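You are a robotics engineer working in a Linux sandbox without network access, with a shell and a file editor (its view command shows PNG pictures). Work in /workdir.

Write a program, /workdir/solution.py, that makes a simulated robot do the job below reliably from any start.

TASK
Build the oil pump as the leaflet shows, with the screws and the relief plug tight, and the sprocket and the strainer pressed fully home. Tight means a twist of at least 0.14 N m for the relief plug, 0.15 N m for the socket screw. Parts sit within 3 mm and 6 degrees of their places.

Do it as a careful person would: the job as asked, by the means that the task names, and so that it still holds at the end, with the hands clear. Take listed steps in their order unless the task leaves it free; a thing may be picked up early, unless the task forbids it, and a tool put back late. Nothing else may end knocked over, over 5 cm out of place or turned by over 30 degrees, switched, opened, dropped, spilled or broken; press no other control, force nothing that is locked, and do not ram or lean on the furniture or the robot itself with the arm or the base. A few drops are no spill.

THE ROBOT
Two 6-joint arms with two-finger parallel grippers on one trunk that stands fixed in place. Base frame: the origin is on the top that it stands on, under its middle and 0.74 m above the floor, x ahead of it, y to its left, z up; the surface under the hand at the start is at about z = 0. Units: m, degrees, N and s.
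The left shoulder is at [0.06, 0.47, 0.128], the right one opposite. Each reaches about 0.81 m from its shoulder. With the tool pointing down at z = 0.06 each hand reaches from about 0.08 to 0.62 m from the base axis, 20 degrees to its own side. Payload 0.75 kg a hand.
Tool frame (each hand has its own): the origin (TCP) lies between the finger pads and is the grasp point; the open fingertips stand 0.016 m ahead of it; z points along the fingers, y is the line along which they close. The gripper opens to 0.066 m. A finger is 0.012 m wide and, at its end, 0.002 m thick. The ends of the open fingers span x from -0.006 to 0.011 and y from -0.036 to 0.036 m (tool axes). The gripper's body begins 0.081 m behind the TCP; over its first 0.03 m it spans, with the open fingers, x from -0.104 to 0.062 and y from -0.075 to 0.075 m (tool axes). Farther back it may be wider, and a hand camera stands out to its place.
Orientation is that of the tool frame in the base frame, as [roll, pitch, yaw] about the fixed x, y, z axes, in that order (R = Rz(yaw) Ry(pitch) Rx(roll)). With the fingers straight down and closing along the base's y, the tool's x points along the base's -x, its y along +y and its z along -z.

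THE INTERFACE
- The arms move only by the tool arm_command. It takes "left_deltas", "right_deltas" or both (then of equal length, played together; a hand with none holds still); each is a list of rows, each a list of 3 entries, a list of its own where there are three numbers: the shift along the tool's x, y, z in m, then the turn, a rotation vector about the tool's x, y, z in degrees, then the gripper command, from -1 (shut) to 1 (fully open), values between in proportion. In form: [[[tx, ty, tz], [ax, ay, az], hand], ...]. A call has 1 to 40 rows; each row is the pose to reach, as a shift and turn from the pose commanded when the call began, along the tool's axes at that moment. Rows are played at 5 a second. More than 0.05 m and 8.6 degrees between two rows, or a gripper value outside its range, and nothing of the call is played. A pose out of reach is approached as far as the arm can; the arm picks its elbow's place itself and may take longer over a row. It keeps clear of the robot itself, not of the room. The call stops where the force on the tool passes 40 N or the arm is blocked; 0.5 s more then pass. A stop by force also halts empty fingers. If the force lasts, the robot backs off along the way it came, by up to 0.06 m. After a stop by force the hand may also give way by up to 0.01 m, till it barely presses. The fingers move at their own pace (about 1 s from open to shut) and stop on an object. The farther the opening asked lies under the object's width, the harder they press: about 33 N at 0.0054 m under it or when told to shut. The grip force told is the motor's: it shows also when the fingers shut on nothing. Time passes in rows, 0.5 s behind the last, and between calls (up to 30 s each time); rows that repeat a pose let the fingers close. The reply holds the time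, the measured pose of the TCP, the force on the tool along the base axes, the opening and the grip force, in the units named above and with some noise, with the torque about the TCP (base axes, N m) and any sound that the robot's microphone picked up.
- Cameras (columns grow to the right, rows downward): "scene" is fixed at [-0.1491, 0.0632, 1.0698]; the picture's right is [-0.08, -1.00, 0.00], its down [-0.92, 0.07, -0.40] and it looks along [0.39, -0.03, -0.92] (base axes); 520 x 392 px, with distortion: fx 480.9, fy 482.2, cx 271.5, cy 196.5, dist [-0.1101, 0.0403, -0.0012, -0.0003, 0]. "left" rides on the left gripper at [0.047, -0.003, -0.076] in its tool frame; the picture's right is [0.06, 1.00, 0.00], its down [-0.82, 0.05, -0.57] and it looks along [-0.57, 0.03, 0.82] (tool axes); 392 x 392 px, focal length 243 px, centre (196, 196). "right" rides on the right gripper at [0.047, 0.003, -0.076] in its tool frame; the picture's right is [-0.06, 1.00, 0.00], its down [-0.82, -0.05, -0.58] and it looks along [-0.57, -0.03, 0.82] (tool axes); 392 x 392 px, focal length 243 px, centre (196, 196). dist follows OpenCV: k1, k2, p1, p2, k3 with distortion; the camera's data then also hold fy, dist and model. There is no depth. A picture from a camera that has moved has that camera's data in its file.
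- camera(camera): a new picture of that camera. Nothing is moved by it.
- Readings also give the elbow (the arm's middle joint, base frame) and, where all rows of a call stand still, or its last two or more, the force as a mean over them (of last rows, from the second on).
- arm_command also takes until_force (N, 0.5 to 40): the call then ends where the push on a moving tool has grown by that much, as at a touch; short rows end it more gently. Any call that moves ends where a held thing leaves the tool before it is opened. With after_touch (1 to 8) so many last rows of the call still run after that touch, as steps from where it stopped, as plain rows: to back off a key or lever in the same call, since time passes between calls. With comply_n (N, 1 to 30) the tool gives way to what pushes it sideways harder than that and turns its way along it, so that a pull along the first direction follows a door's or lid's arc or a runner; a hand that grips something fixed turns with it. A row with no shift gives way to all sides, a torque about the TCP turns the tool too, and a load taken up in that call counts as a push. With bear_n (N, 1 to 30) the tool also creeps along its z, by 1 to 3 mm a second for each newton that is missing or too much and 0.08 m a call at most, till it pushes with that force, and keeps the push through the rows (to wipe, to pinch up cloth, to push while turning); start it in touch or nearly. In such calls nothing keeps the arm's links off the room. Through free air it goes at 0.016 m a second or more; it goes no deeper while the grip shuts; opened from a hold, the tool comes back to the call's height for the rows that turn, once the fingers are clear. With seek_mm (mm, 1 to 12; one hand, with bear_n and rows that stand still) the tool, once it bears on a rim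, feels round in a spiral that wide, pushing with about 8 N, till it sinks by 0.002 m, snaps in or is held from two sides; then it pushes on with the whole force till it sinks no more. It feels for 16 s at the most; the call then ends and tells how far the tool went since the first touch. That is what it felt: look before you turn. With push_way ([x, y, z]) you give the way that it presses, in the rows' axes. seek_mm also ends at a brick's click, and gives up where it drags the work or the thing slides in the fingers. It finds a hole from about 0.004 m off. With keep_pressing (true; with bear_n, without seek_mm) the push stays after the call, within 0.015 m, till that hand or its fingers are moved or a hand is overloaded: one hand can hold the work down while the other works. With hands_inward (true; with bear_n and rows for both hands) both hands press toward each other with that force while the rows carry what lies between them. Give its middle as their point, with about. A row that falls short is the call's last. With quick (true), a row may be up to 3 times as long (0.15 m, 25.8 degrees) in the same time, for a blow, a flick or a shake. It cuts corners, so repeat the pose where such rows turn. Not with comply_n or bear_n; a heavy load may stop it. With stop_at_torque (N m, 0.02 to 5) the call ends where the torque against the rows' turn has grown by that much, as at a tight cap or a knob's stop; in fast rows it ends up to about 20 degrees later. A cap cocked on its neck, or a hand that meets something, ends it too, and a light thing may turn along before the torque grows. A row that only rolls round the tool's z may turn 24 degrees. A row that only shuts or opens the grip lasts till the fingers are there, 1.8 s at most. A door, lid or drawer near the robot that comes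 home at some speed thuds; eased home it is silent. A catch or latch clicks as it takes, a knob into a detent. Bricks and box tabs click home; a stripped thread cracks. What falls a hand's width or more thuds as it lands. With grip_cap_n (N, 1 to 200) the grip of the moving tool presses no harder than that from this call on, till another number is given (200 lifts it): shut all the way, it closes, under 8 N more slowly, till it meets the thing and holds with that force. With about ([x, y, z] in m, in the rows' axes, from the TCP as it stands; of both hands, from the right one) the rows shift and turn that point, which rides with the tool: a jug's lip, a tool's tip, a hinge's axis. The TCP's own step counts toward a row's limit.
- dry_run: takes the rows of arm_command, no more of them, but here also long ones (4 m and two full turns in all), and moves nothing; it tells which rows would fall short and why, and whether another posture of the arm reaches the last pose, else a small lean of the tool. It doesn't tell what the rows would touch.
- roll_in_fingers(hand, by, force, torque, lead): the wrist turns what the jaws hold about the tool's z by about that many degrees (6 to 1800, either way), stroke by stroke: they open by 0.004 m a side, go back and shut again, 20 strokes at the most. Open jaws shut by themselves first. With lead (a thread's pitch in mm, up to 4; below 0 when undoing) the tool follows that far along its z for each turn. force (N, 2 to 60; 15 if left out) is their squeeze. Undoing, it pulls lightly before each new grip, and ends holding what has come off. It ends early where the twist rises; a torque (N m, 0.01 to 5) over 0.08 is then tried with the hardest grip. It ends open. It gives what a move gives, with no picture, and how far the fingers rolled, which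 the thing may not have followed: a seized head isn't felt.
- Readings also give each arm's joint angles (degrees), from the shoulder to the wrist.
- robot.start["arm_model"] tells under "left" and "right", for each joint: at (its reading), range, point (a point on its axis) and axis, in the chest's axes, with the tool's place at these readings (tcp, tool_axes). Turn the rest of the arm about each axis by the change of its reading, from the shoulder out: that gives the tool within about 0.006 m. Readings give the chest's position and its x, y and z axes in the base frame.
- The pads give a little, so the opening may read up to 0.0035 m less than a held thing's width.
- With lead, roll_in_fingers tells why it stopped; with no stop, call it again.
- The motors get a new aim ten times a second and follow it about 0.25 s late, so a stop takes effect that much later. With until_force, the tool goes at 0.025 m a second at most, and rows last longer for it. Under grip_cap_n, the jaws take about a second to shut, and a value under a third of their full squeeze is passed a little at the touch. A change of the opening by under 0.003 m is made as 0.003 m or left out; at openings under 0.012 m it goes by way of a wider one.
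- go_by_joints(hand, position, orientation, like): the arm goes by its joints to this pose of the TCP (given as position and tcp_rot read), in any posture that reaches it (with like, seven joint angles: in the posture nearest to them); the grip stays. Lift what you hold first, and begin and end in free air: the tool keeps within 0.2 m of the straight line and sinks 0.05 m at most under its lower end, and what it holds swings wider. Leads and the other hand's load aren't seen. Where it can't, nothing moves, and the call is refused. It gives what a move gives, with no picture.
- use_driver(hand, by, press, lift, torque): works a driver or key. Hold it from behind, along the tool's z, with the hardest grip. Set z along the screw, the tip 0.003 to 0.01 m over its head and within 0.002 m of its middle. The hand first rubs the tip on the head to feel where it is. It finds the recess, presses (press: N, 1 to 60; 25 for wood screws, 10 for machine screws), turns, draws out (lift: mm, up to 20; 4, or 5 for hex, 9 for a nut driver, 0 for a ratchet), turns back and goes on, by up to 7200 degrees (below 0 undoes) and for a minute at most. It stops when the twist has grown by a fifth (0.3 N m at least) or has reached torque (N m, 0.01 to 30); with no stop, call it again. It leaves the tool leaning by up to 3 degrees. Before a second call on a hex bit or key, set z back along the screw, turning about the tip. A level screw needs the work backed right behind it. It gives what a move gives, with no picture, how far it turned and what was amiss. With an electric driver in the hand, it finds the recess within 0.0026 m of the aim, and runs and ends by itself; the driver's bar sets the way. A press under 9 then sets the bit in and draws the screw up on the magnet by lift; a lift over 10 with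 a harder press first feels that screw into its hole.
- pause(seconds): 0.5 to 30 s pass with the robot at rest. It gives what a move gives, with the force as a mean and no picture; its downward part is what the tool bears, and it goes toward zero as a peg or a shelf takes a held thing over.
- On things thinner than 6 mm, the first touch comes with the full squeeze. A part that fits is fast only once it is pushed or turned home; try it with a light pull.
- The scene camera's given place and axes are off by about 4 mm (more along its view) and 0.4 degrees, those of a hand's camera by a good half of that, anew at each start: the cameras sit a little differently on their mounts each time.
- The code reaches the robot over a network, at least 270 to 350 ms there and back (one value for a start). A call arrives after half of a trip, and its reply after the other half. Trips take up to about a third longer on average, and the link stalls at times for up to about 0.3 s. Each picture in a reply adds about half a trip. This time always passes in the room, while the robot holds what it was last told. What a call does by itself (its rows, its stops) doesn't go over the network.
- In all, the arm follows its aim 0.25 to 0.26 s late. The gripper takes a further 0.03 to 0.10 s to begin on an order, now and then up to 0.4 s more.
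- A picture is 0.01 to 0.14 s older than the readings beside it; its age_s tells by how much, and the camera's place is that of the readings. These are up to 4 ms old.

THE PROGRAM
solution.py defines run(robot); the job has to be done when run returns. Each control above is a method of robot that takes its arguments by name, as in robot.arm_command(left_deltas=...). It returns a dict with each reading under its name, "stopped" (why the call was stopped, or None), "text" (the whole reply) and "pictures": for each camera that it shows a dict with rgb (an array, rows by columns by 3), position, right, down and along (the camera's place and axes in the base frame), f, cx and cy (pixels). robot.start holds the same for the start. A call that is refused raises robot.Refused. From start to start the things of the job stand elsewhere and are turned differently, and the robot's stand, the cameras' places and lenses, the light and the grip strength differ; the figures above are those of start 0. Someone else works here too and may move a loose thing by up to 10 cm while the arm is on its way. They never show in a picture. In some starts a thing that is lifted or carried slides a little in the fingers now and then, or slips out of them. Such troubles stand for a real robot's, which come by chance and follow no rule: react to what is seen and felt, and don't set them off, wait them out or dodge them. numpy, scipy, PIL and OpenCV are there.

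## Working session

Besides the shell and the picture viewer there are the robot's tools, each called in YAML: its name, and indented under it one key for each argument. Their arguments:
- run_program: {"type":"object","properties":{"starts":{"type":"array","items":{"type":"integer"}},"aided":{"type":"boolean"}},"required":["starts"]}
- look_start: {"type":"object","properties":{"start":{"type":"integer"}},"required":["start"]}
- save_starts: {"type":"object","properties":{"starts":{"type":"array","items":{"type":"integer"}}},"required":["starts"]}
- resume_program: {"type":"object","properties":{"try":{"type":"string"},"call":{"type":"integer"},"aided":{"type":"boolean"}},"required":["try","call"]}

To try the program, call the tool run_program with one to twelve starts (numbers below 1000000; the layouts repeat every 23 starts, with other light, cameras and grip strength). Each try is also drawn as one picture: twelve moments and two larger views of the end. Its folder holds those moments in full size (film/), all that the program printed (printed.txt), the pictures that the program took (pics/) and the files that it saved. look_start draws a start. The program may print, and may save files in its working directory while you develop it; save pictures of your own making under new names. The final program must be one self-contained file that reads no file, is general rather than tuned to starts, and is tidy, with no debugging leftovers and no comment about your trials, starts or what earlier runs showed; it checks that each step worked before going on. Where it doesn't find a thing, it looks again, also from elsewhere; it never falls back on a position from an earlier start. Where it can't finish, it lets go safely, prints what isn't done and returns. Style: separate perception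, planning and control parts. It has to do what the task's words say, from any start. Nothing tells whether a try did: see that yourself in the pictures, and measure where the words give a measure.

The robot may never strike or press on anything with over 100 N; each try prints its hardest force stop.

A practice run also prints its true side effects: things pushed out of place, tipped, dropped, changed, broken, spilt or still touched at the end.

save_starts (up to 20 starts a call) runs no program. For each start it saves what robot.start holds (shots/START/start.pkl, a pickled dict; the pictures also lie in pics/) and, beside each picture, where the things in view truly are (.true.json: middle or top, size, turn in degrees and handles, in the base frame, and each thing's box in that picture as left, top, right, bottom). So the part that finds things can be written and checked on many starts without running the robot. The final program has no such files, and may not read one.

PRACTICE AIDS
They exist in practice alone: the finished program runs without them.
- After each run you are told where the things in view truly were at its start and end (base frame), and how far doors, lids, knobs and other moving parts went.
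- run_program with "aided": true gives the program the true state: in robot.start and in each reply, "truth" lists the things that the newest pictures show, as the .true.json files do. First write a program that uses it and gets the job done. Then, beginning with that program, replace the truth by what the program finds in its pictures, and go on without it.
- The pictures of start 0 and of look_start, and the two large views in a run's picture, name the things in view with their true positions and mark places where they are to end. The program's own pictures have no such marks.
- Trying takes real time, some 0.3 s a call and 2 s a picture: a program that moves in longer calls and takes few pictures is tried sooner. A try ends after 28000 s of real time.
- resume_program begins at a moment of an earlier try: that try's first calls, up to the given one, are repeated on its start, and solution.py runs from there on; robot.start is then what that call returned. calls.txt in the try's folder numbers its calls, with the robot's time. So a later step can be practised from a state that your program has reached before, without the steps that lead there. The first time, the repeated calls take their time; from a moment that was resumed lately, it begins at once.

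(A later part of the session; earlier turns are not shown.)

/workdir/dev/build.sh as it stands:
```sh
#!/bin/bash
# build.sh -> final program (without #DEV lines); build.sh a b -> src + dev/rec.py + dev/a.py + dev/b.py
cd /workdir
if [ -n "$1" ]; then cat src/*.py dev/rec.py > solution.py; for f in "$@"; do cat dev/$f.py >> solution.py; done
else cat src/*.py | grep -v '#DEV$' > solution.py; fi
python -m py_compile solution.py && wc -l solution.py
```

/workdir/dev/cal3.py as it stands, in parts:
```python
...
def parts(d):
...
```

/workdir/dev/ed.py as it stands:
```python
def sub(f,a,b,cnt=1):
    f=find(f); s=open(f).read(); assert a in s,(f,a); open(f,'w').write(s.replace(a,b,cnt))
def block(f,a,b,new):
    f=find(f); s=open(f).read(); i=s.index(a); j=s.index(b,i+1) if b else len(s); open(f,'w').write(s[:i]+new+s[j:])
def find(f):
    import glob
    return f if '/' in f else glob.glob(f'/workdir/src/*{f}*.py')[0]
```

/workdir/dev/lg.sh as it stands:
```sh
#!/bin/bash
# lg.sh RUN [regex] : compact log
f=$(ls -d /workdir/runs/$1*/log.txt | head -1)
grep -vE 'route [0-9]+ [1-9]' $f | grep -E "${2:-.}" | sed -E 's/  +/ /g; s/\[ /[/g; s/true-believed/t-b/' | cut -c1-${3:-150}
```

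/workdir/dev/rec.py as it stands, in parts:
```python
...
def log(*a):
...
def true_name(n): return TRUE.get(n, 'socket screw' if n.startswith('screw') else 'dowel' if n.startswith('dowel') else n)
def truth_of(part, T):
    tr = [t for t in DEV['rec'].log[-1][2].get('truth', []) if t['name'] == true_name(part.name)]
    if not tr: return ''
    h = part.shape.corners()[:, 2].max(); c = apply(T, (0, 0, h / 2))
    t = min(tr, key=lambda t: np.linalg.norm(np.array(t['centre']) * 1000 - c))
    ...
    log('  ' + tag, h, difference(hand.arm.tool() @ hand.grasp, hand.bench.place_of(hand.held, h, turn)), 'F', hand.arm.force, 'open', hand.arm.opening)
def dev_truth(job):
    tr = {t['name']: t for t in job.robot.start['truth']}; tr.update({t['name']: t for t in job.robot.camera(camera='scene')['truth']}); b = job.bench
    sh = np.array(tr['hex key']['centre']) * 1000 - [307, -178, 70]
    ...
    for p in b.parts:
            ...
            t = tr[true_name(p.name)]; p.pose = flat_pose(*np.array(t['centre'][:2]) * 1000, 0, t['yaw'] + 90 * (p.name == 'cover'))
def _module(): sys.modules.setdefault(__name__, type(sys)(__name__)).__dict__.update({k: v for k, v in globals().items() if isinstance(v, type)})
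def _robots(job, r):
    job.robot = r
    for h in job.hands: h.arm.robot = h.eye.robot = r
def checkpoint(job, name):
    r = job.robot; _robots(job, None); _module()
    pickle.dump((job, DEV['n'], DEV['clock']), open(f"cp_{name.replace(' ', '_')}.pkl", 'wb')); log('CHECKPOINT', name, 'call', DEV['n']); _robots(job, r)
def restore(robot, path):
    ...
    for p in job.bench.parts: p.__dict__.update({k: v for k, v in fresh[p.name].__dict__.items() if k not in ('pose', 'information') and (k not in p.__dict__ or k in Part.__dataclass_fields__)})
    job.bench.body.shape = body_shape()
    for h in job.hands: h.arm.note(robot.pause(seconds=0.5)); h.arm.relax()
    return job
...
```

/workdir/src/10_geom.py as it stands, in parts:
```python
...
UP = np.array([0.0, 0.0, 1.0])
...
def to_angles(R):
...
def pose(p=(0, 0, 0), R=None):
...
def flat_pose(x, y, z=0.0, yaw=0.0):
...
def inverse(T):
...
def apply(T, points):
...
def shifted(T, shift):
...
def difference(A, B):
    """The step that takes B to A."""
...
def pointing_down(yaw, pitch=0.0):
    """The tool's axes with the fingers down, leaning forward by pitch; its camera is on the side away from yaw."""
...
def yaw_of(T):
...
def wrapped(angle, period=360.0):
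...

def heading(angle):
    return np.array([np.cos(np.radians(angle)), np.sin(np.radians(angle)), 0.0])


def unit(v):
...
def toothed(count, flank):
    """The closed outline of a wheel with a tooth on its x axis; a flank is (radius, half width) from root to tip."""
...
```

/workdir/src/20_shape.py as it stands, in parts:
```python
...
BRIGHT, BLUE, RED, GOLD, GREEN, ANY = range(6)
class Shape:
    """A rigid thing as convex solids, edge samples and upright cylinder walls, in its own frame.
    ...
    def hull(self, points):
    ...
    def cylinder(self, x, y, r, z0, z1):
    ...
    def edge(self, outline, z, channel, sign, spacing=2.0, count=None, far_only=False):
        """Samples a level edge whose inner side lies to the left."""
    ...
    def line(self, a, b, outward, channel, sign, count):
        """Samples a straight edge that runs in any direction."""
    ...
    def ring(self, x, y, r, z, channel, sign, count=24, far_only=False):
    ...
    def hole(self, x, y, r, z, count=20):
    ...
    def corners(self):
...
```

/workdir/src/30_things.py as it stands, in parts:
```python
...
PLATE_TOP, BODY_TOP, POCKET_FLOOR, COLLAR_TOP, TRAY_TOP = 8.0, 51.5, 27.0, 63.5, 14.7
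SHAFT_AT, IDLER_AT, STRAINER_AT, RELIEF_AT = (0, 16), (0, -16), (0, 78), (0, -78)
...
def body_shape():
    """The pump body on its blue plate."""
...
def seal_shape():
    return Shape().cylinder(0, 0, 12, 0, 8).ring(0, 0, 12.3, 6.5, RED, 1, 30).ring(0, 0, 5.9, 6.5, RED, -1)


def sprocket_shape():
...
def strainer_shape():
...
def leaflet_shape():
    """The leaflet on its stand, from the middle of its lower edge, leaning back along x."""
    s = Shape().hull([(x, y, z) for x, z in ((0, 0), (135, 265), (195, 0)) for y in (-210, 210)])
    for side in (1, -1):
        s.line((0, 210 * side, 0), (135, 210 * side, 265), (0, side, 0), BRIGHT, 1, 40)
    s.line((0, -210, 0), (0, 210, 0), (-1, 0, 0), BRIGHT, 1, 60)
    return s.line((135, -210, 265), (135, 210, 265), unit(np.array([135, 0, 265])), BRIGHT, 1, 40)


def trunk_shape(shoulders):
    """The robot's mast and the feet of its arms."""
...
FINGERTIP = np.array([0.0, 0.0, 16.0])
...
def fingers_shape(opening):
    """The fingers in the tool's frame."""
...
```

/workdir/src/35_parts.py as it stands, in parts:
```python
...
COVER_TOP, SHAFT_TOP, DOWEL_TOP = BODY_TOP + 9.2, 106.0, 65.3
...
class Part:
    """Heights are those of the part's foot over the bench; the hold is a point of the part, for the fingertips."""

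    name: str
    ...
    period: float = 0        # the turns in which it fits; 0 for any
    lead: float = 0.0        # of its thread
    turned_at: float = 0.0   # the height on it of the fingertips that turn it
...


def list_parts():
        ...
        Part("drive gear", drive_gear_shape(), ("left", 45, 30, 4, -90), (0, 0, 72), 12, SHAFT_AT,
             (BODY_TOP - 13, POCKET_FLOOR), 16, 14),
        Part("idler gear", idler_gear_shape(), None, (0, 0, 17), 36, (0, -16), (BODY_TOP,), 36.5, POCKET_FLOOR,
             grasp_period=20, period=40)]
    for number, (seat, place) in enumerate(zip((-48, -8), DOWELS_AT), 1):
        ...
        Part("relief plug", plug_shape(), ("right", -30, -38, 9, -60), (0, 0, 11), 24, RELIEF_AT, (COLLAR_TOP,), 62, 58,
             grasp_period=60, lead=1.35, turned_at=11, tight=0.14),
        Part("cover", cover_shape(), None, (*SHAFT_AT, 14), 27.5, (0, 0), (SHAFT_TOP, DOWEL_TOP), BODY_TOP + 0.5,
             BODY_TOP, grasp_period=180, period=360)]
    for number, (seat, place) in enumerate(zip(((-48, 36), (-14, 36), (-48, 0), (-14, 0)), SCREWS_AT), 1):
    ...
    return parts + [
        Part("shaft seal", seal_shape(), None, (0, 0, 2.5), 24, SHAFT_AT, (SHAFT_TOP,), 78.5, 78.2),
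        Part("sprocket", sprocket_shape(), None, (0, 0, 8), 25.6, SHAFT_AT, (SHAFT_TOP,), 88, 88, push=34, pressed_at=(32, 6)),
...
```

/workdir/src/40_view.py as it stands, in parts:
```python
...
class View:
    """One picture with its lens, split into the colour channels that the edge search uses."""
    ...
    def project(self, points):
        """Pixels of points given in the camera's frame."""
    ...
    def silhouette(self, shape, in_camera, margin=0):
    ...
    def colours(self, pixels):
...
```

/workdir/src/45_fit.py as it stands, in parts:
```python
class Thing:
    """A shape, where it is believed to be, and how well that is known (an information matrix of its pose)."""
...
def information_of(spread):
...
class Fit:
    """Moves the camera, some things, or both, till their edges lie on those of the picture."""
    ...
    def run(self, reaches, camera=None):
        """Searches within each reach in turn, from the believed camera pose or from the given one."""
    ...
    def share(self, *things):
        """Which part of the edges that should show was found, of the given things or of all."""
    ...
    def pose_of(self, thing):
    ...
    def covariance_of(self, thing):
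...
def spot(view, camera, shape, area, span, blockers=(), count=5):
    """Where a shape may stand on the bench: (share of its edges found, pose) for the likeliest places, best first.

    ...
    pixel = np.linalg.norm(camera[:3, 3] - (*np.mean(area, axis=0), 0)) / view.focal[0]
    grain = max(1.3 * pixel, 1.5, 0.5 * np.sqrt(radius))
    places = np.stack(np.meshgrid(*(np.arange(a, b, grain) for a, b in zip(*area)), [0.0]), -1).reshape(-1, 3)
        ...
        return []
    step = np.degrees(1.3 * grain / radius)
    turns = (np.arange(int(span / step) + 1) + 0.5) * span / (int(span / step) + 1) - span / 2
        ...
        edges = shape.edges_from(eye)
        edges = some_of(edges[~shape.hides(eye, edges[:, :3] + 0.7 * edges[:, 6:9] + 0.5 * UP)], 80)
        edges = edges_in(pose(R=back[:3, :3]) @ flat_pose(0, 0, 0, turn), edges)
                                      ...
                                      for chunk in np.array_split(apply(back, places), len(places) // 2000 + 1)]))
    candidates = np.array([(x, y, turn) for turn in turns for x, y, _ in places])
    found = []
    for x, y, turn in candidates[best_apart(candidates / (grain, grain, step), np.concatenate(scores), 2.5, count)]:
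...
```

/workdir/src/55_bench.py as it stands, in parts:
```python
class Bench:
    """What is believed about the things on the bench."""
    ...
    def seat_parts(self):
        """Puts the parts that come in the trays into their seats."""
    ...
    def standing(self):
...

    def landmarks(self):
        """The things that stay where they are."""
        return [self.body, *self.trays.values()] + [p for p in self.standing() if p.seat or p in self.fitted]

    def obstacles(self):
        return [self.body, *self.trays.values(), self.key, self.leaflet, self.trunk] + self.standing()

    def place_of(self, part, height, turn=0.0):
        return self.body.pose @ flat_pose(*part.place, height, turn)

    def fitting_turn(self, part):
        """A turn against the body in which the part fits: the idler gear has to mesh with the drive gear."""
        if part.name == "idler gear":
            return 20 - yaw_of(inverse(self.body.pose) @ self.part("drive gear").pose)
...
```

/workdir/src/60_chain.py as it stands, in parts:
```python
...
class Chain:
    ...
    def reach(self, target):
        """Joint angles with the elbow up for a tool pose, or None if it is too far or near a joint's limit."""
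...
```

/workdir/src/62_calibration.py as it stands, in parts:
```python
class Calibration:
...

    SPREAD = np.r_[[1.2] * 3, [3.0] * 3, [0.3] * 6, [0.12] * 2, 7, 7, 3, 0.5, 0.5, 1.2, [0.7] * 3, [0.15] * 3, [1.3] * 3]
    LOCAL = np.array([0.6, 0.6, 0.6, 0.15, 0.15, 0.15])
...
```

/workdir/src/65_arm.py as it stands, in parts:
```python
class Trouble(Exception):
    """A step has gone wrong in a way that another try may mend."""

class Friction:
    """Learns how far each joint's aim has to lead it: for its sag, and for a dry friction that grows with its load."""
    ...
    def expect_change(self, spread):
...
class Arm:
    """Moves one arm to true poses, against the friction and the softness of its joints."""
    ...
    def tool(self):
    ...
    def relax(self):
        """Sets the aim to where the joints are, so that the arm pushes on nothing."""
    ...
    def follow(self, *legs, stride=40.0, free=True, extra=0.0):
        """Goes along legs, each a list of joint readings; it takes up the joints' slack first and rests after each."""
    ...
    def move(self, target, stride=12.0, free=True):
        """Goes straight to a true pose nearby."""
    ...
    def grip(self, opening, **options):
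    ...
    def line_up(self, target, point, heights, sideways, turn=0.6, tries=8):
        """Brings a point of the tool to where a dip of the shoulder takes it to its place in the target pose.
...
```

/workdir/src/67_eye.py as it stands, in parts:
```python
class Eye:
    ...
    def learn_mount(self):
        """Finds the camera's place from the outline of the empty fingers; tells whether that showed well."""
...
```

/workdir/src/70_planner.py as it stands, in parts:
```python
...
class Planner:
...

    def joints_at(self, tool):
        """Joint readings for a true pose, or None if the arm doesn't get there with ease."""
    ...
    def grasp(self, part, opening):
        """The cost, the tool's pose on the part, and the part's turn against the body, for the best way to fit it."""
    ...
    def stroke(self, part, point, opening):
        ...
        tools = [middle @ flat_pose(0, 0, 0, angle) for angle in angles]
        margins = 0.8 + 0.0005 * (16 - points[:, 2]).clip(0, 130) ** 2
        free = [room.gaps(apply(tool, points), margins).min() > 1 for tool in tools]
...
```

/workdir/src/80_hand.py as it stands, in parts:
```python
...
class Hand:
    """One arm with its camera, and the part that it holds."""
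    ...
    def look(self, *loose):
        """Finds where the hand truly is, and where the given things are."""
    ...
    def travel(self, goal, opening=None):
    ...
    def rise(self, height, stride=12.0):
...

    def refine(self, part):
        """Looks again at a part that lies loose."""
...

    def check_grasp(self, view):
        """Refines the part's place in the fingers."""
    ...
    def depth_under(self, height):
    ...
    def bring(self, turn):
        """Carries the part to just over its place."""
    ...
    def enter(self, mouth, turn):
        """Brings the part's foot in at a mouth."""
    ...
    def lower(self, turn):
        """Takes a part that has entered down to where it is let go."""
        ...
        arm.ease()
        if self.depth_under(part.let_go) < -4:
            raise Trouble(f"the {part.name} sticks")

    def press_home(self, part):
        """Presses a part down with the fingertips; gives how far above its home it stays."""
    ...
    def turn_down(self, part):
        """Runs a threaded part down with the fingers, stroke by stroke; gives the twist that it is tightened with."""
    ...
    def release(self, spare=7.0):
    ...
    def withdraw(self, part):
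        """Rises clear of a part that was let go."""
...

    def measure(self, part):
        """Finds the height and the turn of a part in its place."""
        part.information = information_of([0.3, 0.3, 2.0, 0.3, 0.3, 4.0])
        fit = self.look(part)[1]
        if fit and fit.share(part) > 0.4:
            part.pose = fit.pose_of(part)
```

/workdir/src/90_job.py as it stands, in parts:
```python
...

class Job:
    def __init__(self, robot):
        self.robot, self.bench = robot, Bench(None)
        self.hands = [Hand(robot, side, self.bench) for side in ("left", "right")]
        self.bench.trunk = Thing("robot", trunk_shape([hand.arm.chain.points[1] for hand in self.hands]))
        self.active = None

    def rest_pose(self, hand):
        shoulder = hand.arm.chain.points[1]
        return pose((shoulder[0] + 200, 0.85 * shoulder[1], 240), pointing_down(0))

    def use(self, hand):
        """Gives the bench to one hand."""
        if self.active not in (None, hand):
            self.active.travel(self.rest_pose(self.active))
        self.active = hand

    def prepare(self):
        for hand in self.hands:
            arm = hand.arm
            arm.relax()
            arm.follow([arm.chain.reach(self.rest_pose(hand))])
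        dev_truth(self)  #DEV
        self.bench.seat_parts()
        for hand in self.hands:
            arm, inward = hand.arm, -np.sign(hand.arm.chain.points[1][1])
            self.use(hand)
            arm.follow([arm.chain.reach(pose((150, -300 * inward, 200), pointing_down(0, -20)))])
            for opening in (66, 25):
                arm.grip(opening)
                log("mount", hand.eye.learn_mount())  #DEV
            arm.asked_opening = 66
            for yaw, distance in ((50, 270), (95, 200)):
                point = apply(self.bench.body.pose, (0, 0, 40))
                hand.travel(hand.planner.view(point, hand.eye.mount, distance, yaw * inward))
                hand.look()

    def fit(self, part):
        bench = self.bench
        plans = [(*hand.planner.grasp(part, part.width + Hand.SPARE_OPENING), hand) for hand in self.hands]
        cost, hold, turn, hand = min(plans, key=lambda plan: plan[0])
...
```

View /workdir/tmp/b.png

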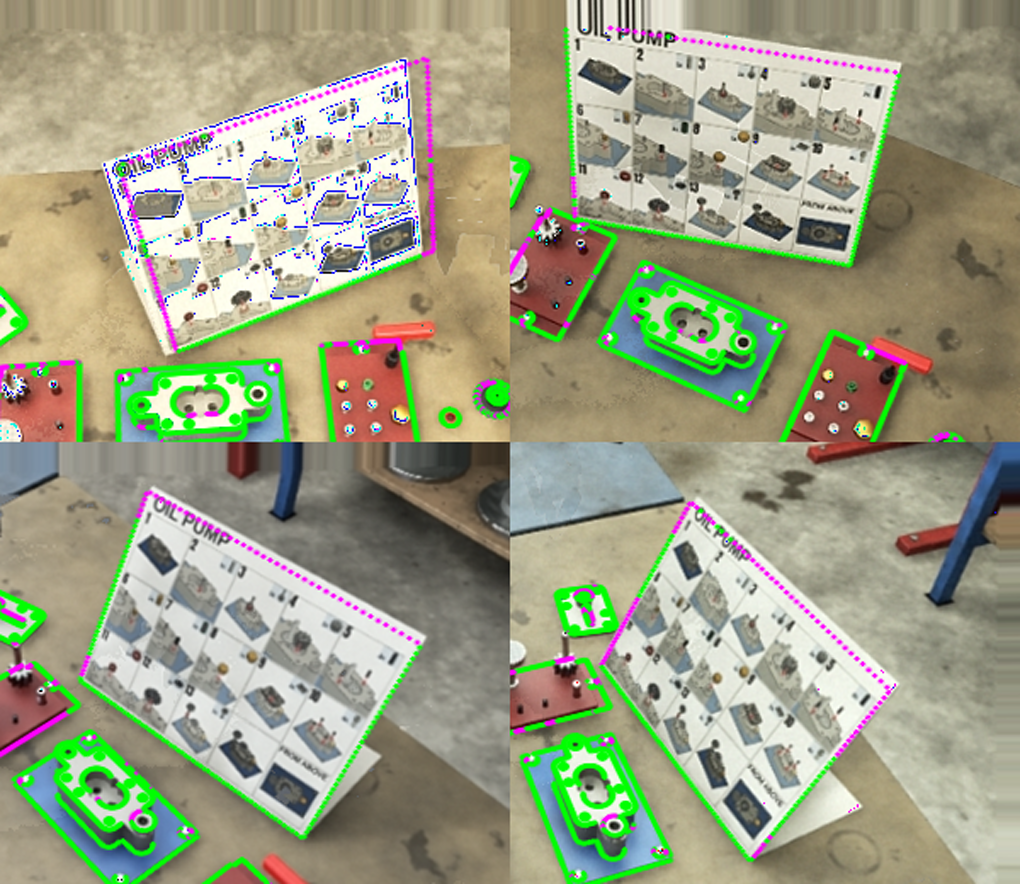

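```bash
cd /workdir && cat > tmp/s2.py <<'E'
exec(open('dev/lib.py').read())
def lf(dx,z):
    s = Shape().hull([(x, y, zz) for x, zz in ((0, 0), (dx, z), (195, 0)) for y in (-210, 210)])
    for side in (1, -1): s.line((0, 210 * side, 0), (dx, 210 * side, z), (0, side, 0), BRIGHT, 1, 40)
    s.line((0, -210, 0), (0, 210, 0), (-1, 0, 0), BRIGHT, 1, 60)
    return s.line((dx, -210, z), (dx, 210, z), unit(np.array([dx, 0, z])), BRIGHT, 1, 40)
D=[]
for s in (0,1,2,4,5,7,8):
    st,L=pickle.load(open(f'runs/031_start{s}/rec.pkl','rb'))
    r=[r for n,k,r in L if n=='camera' and k['camera']=='scene'][0]
    tr={t['name']:t for t in st['truth']}; n='leaflet'
    D.append((View(r['pictures']['scene']),flat_pose(*np.array(tr[n]['centre'][:2])*1000,0,tr[n]['yaw']+90)@pose((-96,0,0))))
for dx in (135,140,145,150):
  for z in (262,266,270):
    o=[]
    for v,T in D:
        t=Thing('l',lf(dx,z),T,(15,15,2,.3,.3,2)); o.append(Fit(v,v.told_pose,[t],None,[t]).run((9,6,4,3,2,2)).share())
    print(dx,z,np.array(o),round(np.mean(o),2))
E
python tmp/s2.py
```

```text
135 262 [0.61 0.82 0.8  0.78 0.76 0.47 0.43] 0.67
135 266 [0.68 0.83 0.79 0.78 0.87 0.78 0.57] 0.76
135 270 [0.84 0.82 0.93 0.75 0.96 0.95 0.62] 0.84
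140 262 [0.93 0.83 0.88 0.78 0.98 0.88 0.64] 0.85
140 266 [0.91 0.93 1.   0.78 1.   1.   0.76] 0.91
140 270 [0.89 1.   1.   1.   0.99 0.99 0.72] 0.94
145 262 [0.98 0.99 1.   0.78 1.   1.   0.78] 0.93
145 266 [0.97 1.   1.   1.   1.   1.   0.78] 0.96
145 270 [0.92 1.   1.   1.   1.   1.   0.79] 0.96
150 262 [0.98 1.   1.   1.   1.   1.   0.79] 0.97
150 266 [0.98 1.   1.   1.   1.   1.   0.82] 0.97
150 270 [0.95 1.   0.99 0.99 1.   0.94 0.82] 0.96
```

```bash
cd /workdir && cat > tmp/p.py <<'E'
exec(open('dev/ed.py').read())
s=open(find('30_things')).read()
s=s.replace('((0, 0), (135, 265), (195, 0))','((0, 0), (147, 266), (195, 0))').replace('(135, 210 * side, 265)','(147, 210 * side, 266)').replace('s.line((135, -210, 265), (135, 210, 265), unit(np.array([135, 0, 265]))','s.line((147, -210, 266), (147, 210, 266), unit(np.array([147, 0, 266]))')
open(find('30_things'),'w').write(s)
sub('30_things','''    return Shape().cylinder(0, 0, 12, 0, 8).ring''','''    return Shape().cylinder(0, 0, 12, 0, 9).ring''')
sub('45_fit','0.5 * np.sqrt(radius))','0.65 * np.sqrt(radius))')
sub('45_fit','np.degrees(1.3 * grain / radius)','np.degrees(1.8 * grain / radius)')
sub('45_fit','0.5 * UP)], 80)','0.5 * UP)], 64)')
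sub('45_fit','''    candidates = np.array([(x, y, turn) for turn in turns for x, y, _ in places])
''','''    candidates = np.c_[np.tile(places[:, :2], (len(turns), 1)), np.repeat(turns, len(places))]
''')
sub('35_parts','''    lead: float = 0.0 ''','''    symmetry: float = 0      # the turn after which it looks the same; 0 if it is round
    lead: float = 0.0 ''')
sub('35_parts','(BODY_TOP - 13, POCKET_FLOOR), 16, 14)','(BODY_TOP - 13, POCKET_FLOOR), 16, 14, symmetry=40)')
sub('35_parts','grasp_period=20, period=40)','grasp_period=20, period=40, symmetry=40)')
sub('35_parts','grasp_period=60, lead','grasp_period=60, symmetry=60, lead')
sub('35_parts','grasp_period=180, period=360)','grasp_period=180, period=360, symmetry=360)')
block('35_parts','        Part("shaft seal"',None,'''        Part("shaft seal", seal_shape(), None, (0, 0, 2.5), 24, SHAFT_AT, (SHAFT_TOP,), 78.7, 78.7, push=22, pressed_at=(16, 9)),
        Part("sprocket", sprocket_shape(), None, (0, 0, 8), 25.6, SHAFT_AT, (SHAFT_TOP,), 88, 88, push=32,
             pressed_at=(16, 18), symmetry=18),
        Part("strainer", strainer_shape(), ("left", -45, 30, 4), (0, 0, 69), 50, STRAINER_AT, (BODY_TOP,), 38, 38,
             push=32, pressed_at=(24, 80))]


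''')
sub('70_planner','0.8 + 0.0005 *','0.8 + 0.0003 *')
sub('62_cal','7, 7, 3, 0.5','9, 9, 3, 0.5')
block('55_bench','    def landmarks(','    def obstacles(','''    def landmarks(self):
        """The things whose places are known well."""
        sides = [side for side, tray in self.trays.items() if tray.information is None]
        seated = [p for p in self.standing() if p in self.fitted or (p.seat and p.seat[0] in sides)]
        return [self.body] + [self.trays[side] for side in sides] + seated

    def loose(self):
        return [p for p in self.parts if not p.seat and p not in self.fitted + self.in_hand]

    def fixtures(self):
        return [self.body, *self.trays.values(), self.key, self.leaflet, self.trunk]

''')
sub('55_bench','[self.body, *self.trays.values(), self.key, self.leaflet, self.trunk] + self.standing()','self.fixtures() + self.standing()')
open('src/57_overview.py','w').write('''class Overview:
    """The fixed camera. Its pictures are laid over each other, so that the dark arms drop out as they move."""

    WORKSPACE = np.array([(-100, -550), (600, 680)])

    def __init__(self, robot, bench):
        self.robot, self.bench = robot, bench
        self.picture = robot.start["pictures"]["scene"]

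    def shoot(self, afresh=False):
        picture = self.robot.camera(camera="scene")["pictures"]["scene"]
        old, new = (np.asarray(p["rgb"], np.float32) for p in (self.picture, picture))
        hidden = (old.max(axis=2) > new.max(axis=2) + 12) & (not afresh)
        self.picture = {**picture, "rgb": np.where(hidden[..., None], old, new)}

    def find_fixtures(self):
        """Places the body, the trays and the leaflet; gives the share of the edges found of the one that shows worst."""
        view, bench, found, shares = View(self.picture), self.bench, [], []

        def find(thing, area):
            share, thing.pose = (spot(view, view.told_pose, thing.shape, area, 90, found) or [(0.0, thing.pose)])[0]
            found.append(thing)
            shares.append(share)

        find(bench.body, ((50, -250), (480, 350)))
        middle = bench.body.pose[:2, 3]
        for side, area in (("left", ((-200, 120), (200, 400))), ("right", ((-200, -400), (200, -120)))):
            find(bench.trays[side], middle + area)
            bench.trays[side].information = information_of([2.5, 2.5, 0.05, 0.02, 0.02, 0.8])
        find(bench.leaflet, middle + ((50, -350), (350, 350)))
        log("fixtures", np.array(shares))  #DEV
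        bench.seat_parts()
        return min(shares)

    def places_of(self, part):
        """Where a part may be lying: (share of its edges found, pose), best first."""
        view = View(self.picture)
        return spot(view, view.told_pose, part.shape, self.WORKSPACE, part.symmetry, self.bench.fixtures())


''')
block('80_hand','    def refine(','    def check_grasp(','''    def scan(self, part, around, reach):
        """Looks for a loose part near a place, and notes the others that show; tells whether it is there."""
        view, bench = self.look()[0], self.bench
        camera, area = self.eye.camera()[0], around[:2] + np.outer((-1, 1), (reach, reach))
        seen = False
        for other in bench.loose():
            found = spot(view, camera, other.shape, area, other.symmetry, bench.fixtures(), 3)
            log("  scan", other.name, [round(s, 2) for s, _ in found], found[0][1][:2, 3] if found else "")  #DEV
            if found and found[0][0] > 0.55:
                other.pose = nearest_look_alike(found[0][1], other.pose, other.symmetry)
                seen |= other is part
        return seen

    def refine(self, part):
        """Looks again at a part that is about to be taken."""
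        if part.seat:
            return self.look()
        part.information = information_of([4, 4, 0.2, 0.1, 0.1, 3])
        fit = self.look(part)[1]
        if fit is None or fit.share(part) < 0.4:
            raise Moved(f"the {part.name} doesn't show where it was")
        part.pose = fit.pose_of(part)

    def pick(self, part, hold):
        """Takes a part with the tool at the given pose in its frame, and lifts it clear."""
        arm, planned = self.arm, part.pose
        over = part.shape.corners()[:, 2].max() - part.hold[2]
        self.travel(shifted(part.pose @ hold, UP * (over + 40)), part.width + self.SPARE_OPENING)
        if part.seat:
            self.look()
        elif not self.scan(part, part.pose[:3, 3], 110):
            raise Moved(f"the {part.name} doesn't show where it was")
        elif np.abs(difference(part.pose, planned)).max() > 12:
            return False
        arm.move(shifted(part.pose @ hold, UP * (over + 4)))
        self.refine(part)
        arm.line_up(shifted(part.pose @ hold, UP * over), FINGERTIP, (1, 7), 2.0, 2.0)
        arm.move(shifted(part.pose @ hold, UP * 0.3), 6.0)
        arm.line_up(part.pose @ hold, FINGERTIP, (-0.7, 0.9), 0.7, 1.0, 5)
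        before = inverse(arm.tool()) @ part.pose  #DEV
        arm.grip(0, grip_cap_n=part.squeeze)
        log("  gripped", part.name, arm.opening, "moved", difference(inverse(arm.tool()) @ part.pose, before))  #DEV
        if not part.width - 4 < arm.opening < part.width + 4:
            raise Moved(f"the fingers missed the {part.name}")
        self.grasp = inverse(arm.tool()) @ part.pose
        self.grasp[1, 3] -= apply(self.grasp, part.hold)[1]
        self.held = part
        self.bench.in_hand.append(part)
        arm.relax()
        arm.friction.expect_change(0.1)
        arm.calibration.expect_change()
        arm.move(shifted(arm.tool(), UP * 16), 5.0, free=False)
        self.rise(25)
        return True

''')
sub('65_arm','class Friction:','''class Moved(Trouble):
    """A part is not where it was believed to be."""


class Friction:''')
sub('10_geom','def heading(','''def nearest_look_alike(T, before, symmetry):
    """Of the level poses that look the same, the one that is turned most like the one before."""
    if before is None:
        return T
    turn = wrapped(yaw_of(T) - yaw_of(before), symmetry) if symmetry else 0.0
    return flat_pose(*T[:3, 3], yaw_of(before) + turn)


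def heading(''')
sub('80_hand','''        if self.depth_under(part.let_go) < -4:
''','''        if self.depth_under(part.mouths[-1] - 3 if part.push else part.let_go + 4) < 0:
''')
block('90_job','class Job:',None,'''class Job:
    def __init__(self, robot):
        self.robot, self.bench = robot, Bench(None)
        self.overview = Overview(robot, self.bench)
        self.hands = [Hand(robot, side, self.bench) for side in ("left", "right")]
        self.bench.trunk = Thing("robot", trunk_shape([hand.arm.chain.points[1] for hand in self.hands]))
        self.active = None

    def rest_pose(self, hand):
        return hand.planner.beside_shoulder(215, -20, 240)

    def use(self, hand):
        """Gives the bench to one hand."""
        if self.active not in (None, hand):
            self.active.travel(self.rest_pose(self.active))
        self.active = hand

    def survey(self):
        """Finds the things on the bench with the fixed camera, swinging the arms out of its view."""
        for hand in self.hands:
            hand.arm.relax()
        for radius, bearing in ((215, -20), (430, 50), (215, -20)):
            for hand in self.hands:
                hand.arm.follow([hand.arm.chain.reach(hand.planner.beside_shoulder(radius, bearing, 240))])
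            self.overview.shoot()
            if bearing < 0 and (share := self.overview.find_fixtures()) > 0.6:
                break
        if share < 0.3:
            raise Trouble("the pump body, a tray or the leaflet doesn't show")
        for part in self.bench.loose():
            part.pose = next((T for share, T in self.overview.places_of(part) if share > 0.45), None)
        dev_survey(self)  #DEV

    def get_bearings(self, hand):
        """Lets a hand find its camera's place on it, its own place over the bench, and its tray."""
        arm, bench, inward = hand.arm, self.bench, -np.sign(hand.arm.chain.points[1][1])
        self.use(hand)
        arm.follow([arm.chain.reach(pose((150, -300 * inward, 200), pointing_down(0, -20)))])
        for opening in (25, 66):
            arm.grip(opening)
            hand.eye.learn_mount()
        body, tray, fixes = apply(bench.body.pose, (0, 0, 40)), bench.trays[hand.side], 0
        for yaw, distance in ((50, 270), (95, 200), (20, 240), (70, 220)):
            if fixes < 2:
                hand.travel(hand.planner.view(body, hand.eye.mount, distance, yaw * inward))
                fixes += hand.look()[1] is not None
        if fixes < 2:
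            raise Trouble(f"the {hand.side} hand's camera doesn't show the pump body")
        for yaw, distance in ((10, 260), (50, 230)):
            hand.travel(hand.planner.view((body + tray.pose[:3, 3]) / 2, hand.eye.mount, distance, yaw * inward))
            fit = hand.look(tray)[1]
            if fit and fit.share(tray) > 0.4:
                tray.pose, tray.information = fit.pose_of(tray), np.linalg.inv(fit.covariance_of(tray))
        tray.information = None
        bench.seat_parts()
        dev_survey(self)  #DEV

    def find(self, part):
        """Looks for a loose part: where it was, where the fixed camera suspects it, and then all over the bench."""
        def places():
            if part.pose is not None:
                yield part.pose[:3, 3]
            self.use(None)
            self.overview.shoot(afresh=True)
            yield from [T[:3, 3] for _, T in self.overview.places_of(part)[:3]]
            yield from [np.array([x, y, 0.0]) for y in range(-400, 561, 160) for x in (60, 220, 380)]

        for place in places():
            hand = self.hands[int(place[1] < self.bench.body.pose[1, 3] - 80)]
            outward = place - hand.arm.chain.points[1]
            viewpoint = hand.planner.view(place, hand.eye.mount, 220, np.degrees(np.arctan2(outward[1], outward[0])))
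            if viewpoint is not None:
                self.use(hand)
                hand.travel(viewpoint, Arm.FULL_OPENING)
                if hand.scan(part, place, 160):
                    return
        raise Trouble(f"the {part.name} is nowhere to be seen")

    def fetch(self, part):
        """Takes a part with the hand that fits it best; gives that hand and the part's turn against the body."""
        for _ in range(5):
            if part.pose is None:
                self.find(part)
            plans = [(*hand.planner.grasp(part, part.width + Hand.SPARE_OPENING), hand) for hand in self.hands]
            cost, hold, turn, hand = min(plans, key=lambda plan: plan[0])
            log(part.name, hand.side, "cost", cost, "hold", None if hold is None else to_angles(hold[:3, :3]), "turn", turn)  #DEV
            if not np.isfinite(cost):
                raise Trouble(f"no hand can fit the {part.name}")
            self.use(hand)
            try:
                if hand.pick(part, hold):
                    return hand, turn
            except Moved as trouble:
                log("TROUBLE", trouble)  #DEV
                hand.arm.grip(part.width + Hand.SPARE_OPENING)
                self.find(part)
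        raise Trouble(f"the {part.name} can't be taken")

    def fit(self, part):
        bench = self.bench
        hand, turn = self.fetch(part)
        hand.bring(turn)
        for mouth in part.mouths:
            hand.enter(mouth, turn)
        hand.lower(turn)
        hand.release()
        part.pose = bench.place_of(part, part.let_go if part.lead else part.home, yaw_of(inverse(bench.body.pose) @ part.pose))
        bench.fitted.append(part)
        hand.withdraw(part)
        hand.measure(part)
        if part.push:
            self.use(self.hands[0])
            log("OVER", part.name, self.hands[0].press_home(part))  #DEV
            self.hands[0].measure(part)

    def tighten(self, part):
        self.use(self.hands[0])
        log("TWIST", part.name, self.hands[0].turn_down(part))  #DEV


''')
sub('70_planner','    def joints_at(','''    def beside_shoulder(self, radius, bearing, height):
        """An upright pose at a bearing from the shoulder, counted outward from straight ahead."""
        shoulder = self.arm.chain.points[1]
        bearing *= np.sign(shoulder[1])
        return pose(shoulder * (1, 1, 0) + radius * heading(bearing) + UP * height, pointing_down(bearing))

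    def joints_at(''')
block('80_hand','    def measure(',None,'''    def measure(self, part):
        """Finds the height and the turn of a part in its place."""
        part.information = information_of([0.3, 0.3, 2.0, 0.3, 0.3, 4.0])
        fit = self.look(part)[1]
        if fit and fit.share(part) > 0.4:
            part.pose = flat_pose(*part.pose[:3, 3], yaw_of(fit.pose_of(part)))


''')
block('dev/rec.py','def dev_truth(','def _module(','''def dev_survey(job):
    tr = {t['name']: t for t in job.robot.start.get('truth', [])}; b = job.bench
    log('SURVEY', *[f"{difference(t.pose, b.body.pose)[[0, 1, 5]]}" for t in b.trays.values()], 'body', b.body.pose[:2, 3], round(yaw_of(b.body.pose), 2), [p.name for p in b.loose() if p.pose is None])
    if 'hex key' in tr: DEV['shift'] = flat_pose(*(np.array(tr['hex key']['centre'][:2]) * 1000 + [-52, 273])) @ inverse(b.body.pose)
''')
sub('dev/rec.py','def truth_of(part, T):\n',"def truth_of(part, T):\n    T = DEV.get('shift', np.eye(4)) @ T\n")
sub('dev/rec.py',"    job.robot = r\n","    job.robot = r\n    if hasattr(job, 'overview'): job.overview.robot = r\n")
sub('dev/rec.py',"pickle.dump((job, DEV['n'], DEV['clock'])","job.shift = DEV.get('shift', np.eye(4)); pickle.dump((job, DEV['n'], DEV['clock'])")
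sub('dev/rec.py',"    job.bench.body.shape = body_shape()\n","    job.bench.body.shape = body_shape(); DEV['shift'] = getattr(job, 'shift', np.eye(4))\n")
E
python tmp/p.py && python tmp/s.py
cat > dev/e2.py <<'E'
def experiment(robot):
    job = restore(robot, '/workdir/runs/034_start8/cp_screw_4_tight.pkl'); b = job.bench
    for t in b.trays.values(): t.information = None
    for part in b.parts[13:]:
        job.fit(part); checkpoint(job, part.name)
E
dev/build.sh e2
```

```text
0 body 0.95/0.42 [-10  -9] L 0.65/0.42 [ -8 -10] R 0.82/0.60 [-10  -8] leaflet 0.86/0.57 [-11  -9] cover 0.71/0.33 [-11 -13] idler 0.95/0.39 [ -8 -13] spr 0.66/0.37 [-12  -6] seal 1.00/0.60 [-11  -6] 10s
1 body 0.96/0.43 [-5 -1] L 0.71/0.39 [-4  2] R 0.91/0.69 [-5 -2] leaflet 0.99/0.52 [-1  0] cover 0.80/0.32 [-4  0] idler 0.92/0.34 [-4  1] spr 0.66/0.42 [-6 -3] seal 1.00/0.67 [-6 -2] 9s
2 body 0.96/0.41 [ 5 -4] L 0.66/0.32 [ 4 -5] R 0.90/0.58 [ 7 -5] leaflet 1.00/0.57 [10 -2] cover 0.91/0.44 [ 3 -5] idler 0.87/0.39 [ 3 -6] spr 0.51/0.38 [ 6 -6] seal 1.00/0.50 [ 5 -6] 9s
4 body 0.96/0.42 [12 -3] L 0.81/0.41 [12 -1] R 0.88/0.62 [11 -5] leaflet 1.00/0.58 [16 -3] cover 0.93/0.39 [13 -1] idler 0.92/0.35 [12 -1] spr 0.62/0.37 [11 -5] seal 1.00/0.67 [11 -4] 9s
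5 body 0.97/0.43 [ 2 -1] L 0.79/0.39 [2 2] R 0.73/0.57 [ 2 -2] leaflet 0.98/0.58 [6 2] cover 0.89/0.36 [3 3] idler 0.81/0.43 [0 1] spr 0.41/0.32 [-190  695] seal 1.00/0.61 [ 0 -2] 9s
6 body 0.55/0.26 [-13  -4] L 0.91/0.57 [-12  -3] R 0.85/0.46 [-15  -6] leaflet 0.87/0.61 ? cover 0.99/0.46 [-12  -2] idler 0.97/0.38 [-11  -1] spr 0.48/0.33 [-19  -3] seal 0.74/0.48 [-16  -3] 8s
7 body 0.96/0.40 [-16   3] L 0.73/0.37 [-17   5] R 0.89/0.57 [-14   3] leaflet 1.00/0.59 [-15   6] cover 0.94/0.40 [-19   3] idler 0.95/0.30 [-17   2] spr 0.70/0.32 [-13   4] seal 1.00/0.70 [-13   3] 10s
8 body 0.96/0.45 [10  4] L 0.63/0.37 [10  4] R 0.87/0.46 [11  1] leaflet 0.89/0.59 [15  2] cover 0.77/0.47 [8 5] idler 0.89/0.36 [8 4] spr 0.47/0.39 [5 5] seal 0.78/0.59 [8 5] 6s
1865 solution.py
```

resume_program:
  try: "034_start8"
  call: 935
  aided: true

```text
start 8: the program ran to its end; ended at 1944 s after 52 calls; force stops 0; side effects: none; picture: runs/035_start8/film.png
truly, at the start (base frame, m): idler pin middle [0.25, 0.245, 0.023], turned -90.0 degrees; drive gear middle [0.25, 0.3, 0.05], turned -90.0 degrees; idler gear middle [0.013, 0.303, 0.012], turned -94.0 degrees; relief piston middle [0.225, -0.154, 0.015], turned -90.0 degrees; relief spring middle [0.225, -0.19, 0.015], turned -90.0 degrees; pump cover middle [0.257, 0.43, 0.014], turned -87.0 degrees; shaft seal middle [0.017, -0.243, 0.005], turned -68.0 degrees; relief plug middle [0.175, -0.228, 0.019], turned -90.0 degrees; chain sprocket middle [0.069, -0.326, 0.009], turned -73.0 degrees; oil strainer middle [0.16, 0.3, 0.044], turned -90.0 degrees; hex key middle [0.257, -0.228, 0.07], turned -90.0 degrees; leaflet middle [0.416, 0.068, 0.133], turned -83.0 degrees
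truly, at the end (base frame, m): drive gear middle [0.205, 0.06, 0.06], turned -119.0 degrees; pump cover middle [0.205, 0.045, 0.066], turned -90.0 degrees; shaft seal middle [0.205, 0.06, 0.084], turned 166.0 degrees; dowel middle [0.174, 0.061, 0.053], turned -8.0 degrees; relief plug middle [0.205, -0.033, 0.068], turned 138.0 degrees; chain sprocket middle [0.069, -0.326, 0.009], turned -73.0 degrees; oil strainer middle [0.16, 0.3, 0.044], turned -90.0 degrees; socket screw middle [0.176, 0.09, 0.056], turned 112.0 degrees; socket screw middle [0.234, 0.09, 0.056], turned 41.0 degrees; socket screw middle [0.234, 0.0, 0.056], turned -55.0 degrees; hex key middle [0.257, -0.228, 0.07], turned -90.0 degrees; leaflet middle [0.416, 0.068, 0.133], turned -83.0 degrees
her exception occurred:

Traceback (most recent call last):
  File "solution.py", line 1857, in run
    try: experiment(rec)
         ~~~~~~~~~~^^^^^
  File "solution.py", line 1865, in experiment
    job.fit(part); checkpoint(job, part.name)
    ~~~~~~~^^^^^^
  File "solution.py", line 1775, in fit
    hand, turn = self.fetch(part)
                 ~~~~~~~~~~^^^^^^
  File "solution.py", line 1770, in fetch
    self.find(part)
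    ~~~~~~~~~^^^^^^
  File "solution.py", line 1742, in find
    for place in places():
                 ~~~~~~^^
  File "solution.py", line 1738, in places
    self.overview.shoot(afresh=True)
    ^^^^^^^^^^^^^
AttributeError: 'Job' object has no attribute 'overview'
```

```bash
cd /workdir && dev/lg.sh 035 | grep -vE 'line_up|grasp#|look#.*\] $' | cut -c1-170
```

```text
 939 1839 shaft seal right cost 5.11 hold [180. -14. -15.] turn 165.0
 942 1848 scan shaft seal [1.0, 0.9, 0.33] [17.16 -243. ]
 942 1848 scan sprocket [0.13, 0.1, 0.06] [40.34 -157.44]
 944 1851 shaft seal 1.0 30 [-0.03 0.18 0.01 0. -0. 0. ] z -0.01 t-b [-0.13 -0.19 0.51] yaw -68.0 (-68.0) tilt 0 z [0.0, 0.009]
 946 1855 gripped shaft seal 22.5 moved [-0.01 0.11 0. -0.03 0. 0.01]
 951 1868 look#2 (0.86, 484) [-0.28 0.56 -0.04 -0.03 -0.04 0.01] t-b [-0.18 -0.73 -0.39] yaw 166.0 (165.3) tilt 0 z [0.134, 0.143]
 953 1871 look#4 (0.81, 402) [-0.19 -0.01 0.26 0.05 -0.05 -0.03] t-b [0.19 -0.78 0.24] yaw 165.0 (165.0) tilt 0 z [0.107, 0.116]
 955 1876 dipped 106.0 [-0.46 -0.32 -1.89 -0.53 -0.04 -0.43] F [-5.2 -12.5 -4.5] open 22.5
 956 1878 dipped again 106.0 [-0.22 0.37 -2.3 -0.53 0.09 -0.43] F [-0.5 -1.3 0.8] open 22.5
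 957 1882 lowered 78.7 [-0.09 1.17 11.38 0.93 0.11 -0.19] F [1. -0.1 9. ] open 22.5
 958 1884 pressed 4 78.7 [0.08 1.11 8.46 0.69 -0.76 0.08] F [0.4 1. 12.6] open 22.5
 959 1886 pressed 8 78.7 [0.16 0.32 2.7 -0.06 -1.35 0.41] F [-1.3 1. 10.9] open 22.5
 960 1888 pressed 13 78.7 [0.62 0.03 0.87 -0.45 -2.17 0.75] F [2.5 10. 20. ] open 22.5
 961 1890 pressed 18 78.7 [0.89 0.03 0.6 -0.69 -3.29 1. ] F [-0.7 8.8 23.3] open 22.5
 962 1892 pressed 23 78.7 [1.22 0.2 0.31 -0.88 -4.33 1.43] F [-2.6 4.5 27.8] open 22.5
 966 1898 shaft seal 0.83 25 [0.29 -0.15 1.11 0.01 0.02 -0. ] z 79.81 t-b [-0.29 -0.85 -0.31] yaw 166.0 (166.6) tilt 0 z [0.079, 0.088]
 973 1916 tips 6 [0.68 0.7 1.05 0.09 -0.01 0.06] F [-0.6 -0.8 11.1]
 974 1918 tips 14 [0.69 0.8 1.07 -0.21 -0.05 0.05] F [0.1 -2. 17. ]
 975 1919 tips 22 [0.79 0.71 1.07 -0.14 -0.03 0.05] F [-1.9 6.4 22.3]
 976 1921 tips 28 [0.79 0.71 1.07 -0.14 -0.03 0.05] F [-1.9 6. 26.5]
 977 1923 tips 22 [0.79 0.7 1.07 -0.1 -0.03 -0.02] F [-0.2 2.2 23.8]
 979 1927 OVER shaft seal 1.07
 980 1927 shaft seal 0.65 15 [0.09 0.07 -0.03 -0.03 0. -0. ] z 78.67 t-b [-0.09 -1.07 0.83] yaw 166.0 (166.6) tilt 0 z [0.079, 0.088]
 980 1927 CHECKPOINT shaft seal call 980
 980 1927 sprocket right cost 4.07 hold [180. -14. -15.] turn 165.0
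 983 1936 scan sprocket [0.31, 0.12, 0.09] [68.27 -326.26]
 983 1936 TROUBLE the sprocket doesn't show where it was
 986 1940 scan sprocket [0.33, 0.12, 0.11] [67.97 -327.46]
 987 1944 Traceback (most recent call last):
 File "solution.py", line 1765, in fetch
 if hand.pick(part, hold):
 ~~~~~~~~~^^^^^^^^^^^^
 File "solution.py", line 1496, in pick
 raise Moved(f"the {part.name} doesn't show where it was")
<run_path>.Moved: the sprocket doesn't show where it was
During handling of the above exception, another exception occurred:
Traceback (most recent call last):
 File "solution.py", line 1857, in run
 try: experiment(rec)
 ~~~~~~~~~~^^^^^
 File "solution.py", line 1865, in experiment
 job.fit(part); checkpoint(job, part.name)
 ~~~~~~~^^^^^^
 File "solution.py", line 1775, in fit
 hand, turn = self.fetch(part)
 ~~~~~~~~~~^^^^^^
 File "solution.py", line 1770, in fetch
 self.find(part)
 ~~~~~~~~~^^^^^^
 File "solution.py", line 1742, in find
 for place in places():
 ~~~~~~^^
 File "solution.py", line 1738, in places
 self.overview.shoot(afresh=True)
 ^^^^^^^^^^^^^
AttributeError: 'Job' object has no attribute 'overview'
```

```bash
cd /workdir && cat > tmp/s2.py <<'E'
exec(open('dev/lib.py').read())
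L=pickle.load(open('runs/035_start8/log.pkl','rb'))
for i in (-2,-1):
    tag,side,r,cam,M,op,th,held=L[i]; v=View(r['pictures'][side]); c=np.array([68.1,-326.5,5.7])
    a=np.arange(0,360,1.); R=np.arange(18,31,.1)
    P=c+R[None,:,None]*np.array([heading(x) for x in a])[:,None]
    px=v.project(apply(inverse(cam),P)); col=v.colours(px); g=col[...,0]-col[...,2]
    rad=np.array([R[np.argmax(x>10)] for x in g]); F=np.abs(np.fft.rfft(rad-rad.mean()))
    print(np.argsort(-F)[:4],np.percentile(rad,[5,25,50,75,95]).round(1))
    n=np.argmax(F[5:])+5; ph=np.angle(np.fft.rfft(rad)[n]); ang=wrapped(a+np.degrees(ph)/n,360/n)
    print([(k,round(np.median(rad[np.abs(np.abs(ang)-k)<.5]),1)) for k in range(0,11)])
E
python tmp/s2.py
```

```text
[18  1 17 19] [23.4 24.6 25.9 27.  27.6]
[(0, np.float64(27.4)), (1, np.float64(27.4)), (2, np.float64(27.2)), (3, np.float64(26.9)), (4, np.float64(26.4)), (5, np.float64(25.8)), (6, np.float64(25.2)), (7, np.float64(24.7)), (8, np.float64(24.3)), (9, np.float64(23.9)), (10, np.float64(23.8))]
[ 1 18 17 19] [23.6 25.4 26.5 27.5 28.6]
[(0, np.float64(27.4)), (1, np.float64(27.4)), (2, np.float64(27.2)), (3, np.float64(27.0)), (4, np.float64(26.8)), (5, np.float64(26.5)), (6, np.float64(26.2)), (7, np.float64(25.9)), (8, np.float64(25.6)), (9, np.float64(25.4)), (10, np.float64(25.3))]
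```

```bash
cd /workdir && cat > tmp/s2.py <<'E'
exec(open('dev/lib.py').read())
L=pickle.load(open('runs/035_start8/log.pkl','rb'))
def sh(fl):
    s = Shape().cylinder(0, 0, 24, 0, 6).edge(toothed(18, fl), 5.7, BRIGHT, -1, count=108)
    return s.cylinder(0, 0, 12.8, 6, 18).ring(0, 0, 12.8, 17.6, BRIGHT, 1).hole(0, 0, 6.05, 17.6)
for fl in ([(23.2,3.0),(27.2,1.0)],[(22.6,3.0),(27,0.9)],[(22.6,2.6),(27,0.9)],[(22.3,3.4),(26.8,0.9)],[(22.3,2.8),(26.7,0.7)],[(22,2.8),(27.2,0.7)]):
  o=[]
  for i in (-2,-1):
    tag,side,r,cam,M,op,th,held=L[i]; v=View(r['pictures'][side]); v.free=1-v.silhouette(fingers_shape(op),inverse(M),3)
    f=spot(v,cam,sh(fl),((40,-350),(100,-300)),20,[],2); o.append((round(f[0][0],2),f[0][1][:2,3].round(1),round(yaw_of(f[0][1]),1)))
  print(fl,o)
E
python tmp/s2.py
```

```text
[(23.2, 3.0), (27.2, 1.0)] [(0.68, array([  68.4, -326.6]), np.float64(7.4)), (0.53, array([  67.8, -327.9]), np.float64(-12.3))]
[(22.6, 3.0), (27, 0.9)] [(0.54, array([  68.3, -326.4]), np.float64(7.5)), (0.49, array([  67.9, -327.5]), np.float64(-12.1))]
[(22.6, 2.6), (27, 0.9)] [(0.51, array([  68.3, -326.3]), np.float64(7.4)), (0.39, array([  68. , -327.3]), np.float64(-6.3))]
[(22.3, 3.4), (26.8, 0.9)] [(0.53, array([  68.3, -326.3]), np.float64(7.7)), (0.49, array([  68.1, -327.5]), np.float64(-10.3))]
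[(22.3, 2.8), (26.7, 0.7)] [(0.45, array([  68.2, -326.2]), np.float64(7.3)), (0.39, array([  68. , -327.1]), np.float64(-4.7))]
[(22, 2.8), (27.2, 0.7)] [(0.51, array([  68.3, -326.3]), np.float64(-12.5)), (0.4, array([  68. , -327.2]), np.float64(-5.3))]
```

```bash
cd /workdir && sed -i 's/^for fl in .*/for fl in ([(23.2,3.3),(27.5,1.2)],[(23.6,3.2),(27.6,1.1)],[(23.6,3.6),(27.6,1.3)],[(23.8,3.0),(27.8,1.2)],[(23.4,3.4),(26,2.3),(27.5,1.0)],[(23.8,3.4),(28,1.0)]):/' tmp/s2.py && python tmp/s2.py
```

```text
[(23.2, 3.3), (27.5, 1.2)] [(0.69, array([  68.4, -326.6]), np.float64(7.2)), (0.68, array([  67.9, -328. ]), np.float64(-12.6))]
[(23.6, 3.2), (27.6, 1.1)] [(0.7, array([  68.4, -326.6]), np.float64(7.3)), (0.69, array([  67.9, -328.1]), np.float64(7.5))]
[(23.6, 3.6), (27.6, 1.3)] [(0.62, array([  68.5, -326.5]), np.float64(7.0)), (0.73, array([  67.9, -328. ]), np.float64(7.1))]
[(23.8, 3.0), (27.8, 1.2)] [(0.7, array([  68.4, -326.5]), np.float64(7.5)), (0.69, array([  68., -328.]), np.float64(7.6))]
[(23.4, 3.4), (26, 2.3), (27.5, 1.0)] [(0.62, array([  68.5, -326.5]), np.float64(7.3)), (0.7, array([  67.9, -328.1]), np.float64(7.3))]
[(23.8, 3.4), (28, 1.0)] [(0.67, array([  68.4, -326.6]), np.float64(7.2)), (0.7, array([  67.9, -328. ]), np.float64(7.4))]
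```

```bash
cd /workdir && sed -i 's/^for fl in .*/for fl in ([(23.5,3.25),(27.6,1.15)],[(23.2,3.0),(27.2,1.0)],[(23.8,3.4),(28,1.0)]):/; s/5.7, BRIGHT, -1/5.7, GOLD, -1/' tmp/s2.py && python tmp/s2.py
```

```text
[(23.5, 3.25), (27.6, 1.15)] [(0.66, array([  68.3, -326.2]), np.float64(7.4)), (0.88, array([  68. , -327.5]), np.float64(7.5))]
[(23.2, 3.0), (27.2, 1.0)] [(0.86, array([  68.3, -326.4]), np.float64(7.4)), (0.89, array([  68. , -327.5]), np.float64(7.5))]
[(23.8, 3.4), (28, 1.0)] [(0.46, array([  68.3, -326.2]), np.float64(7.4)), (0.84, array([  68. , -327.4]), np.float64(7.5))]
```

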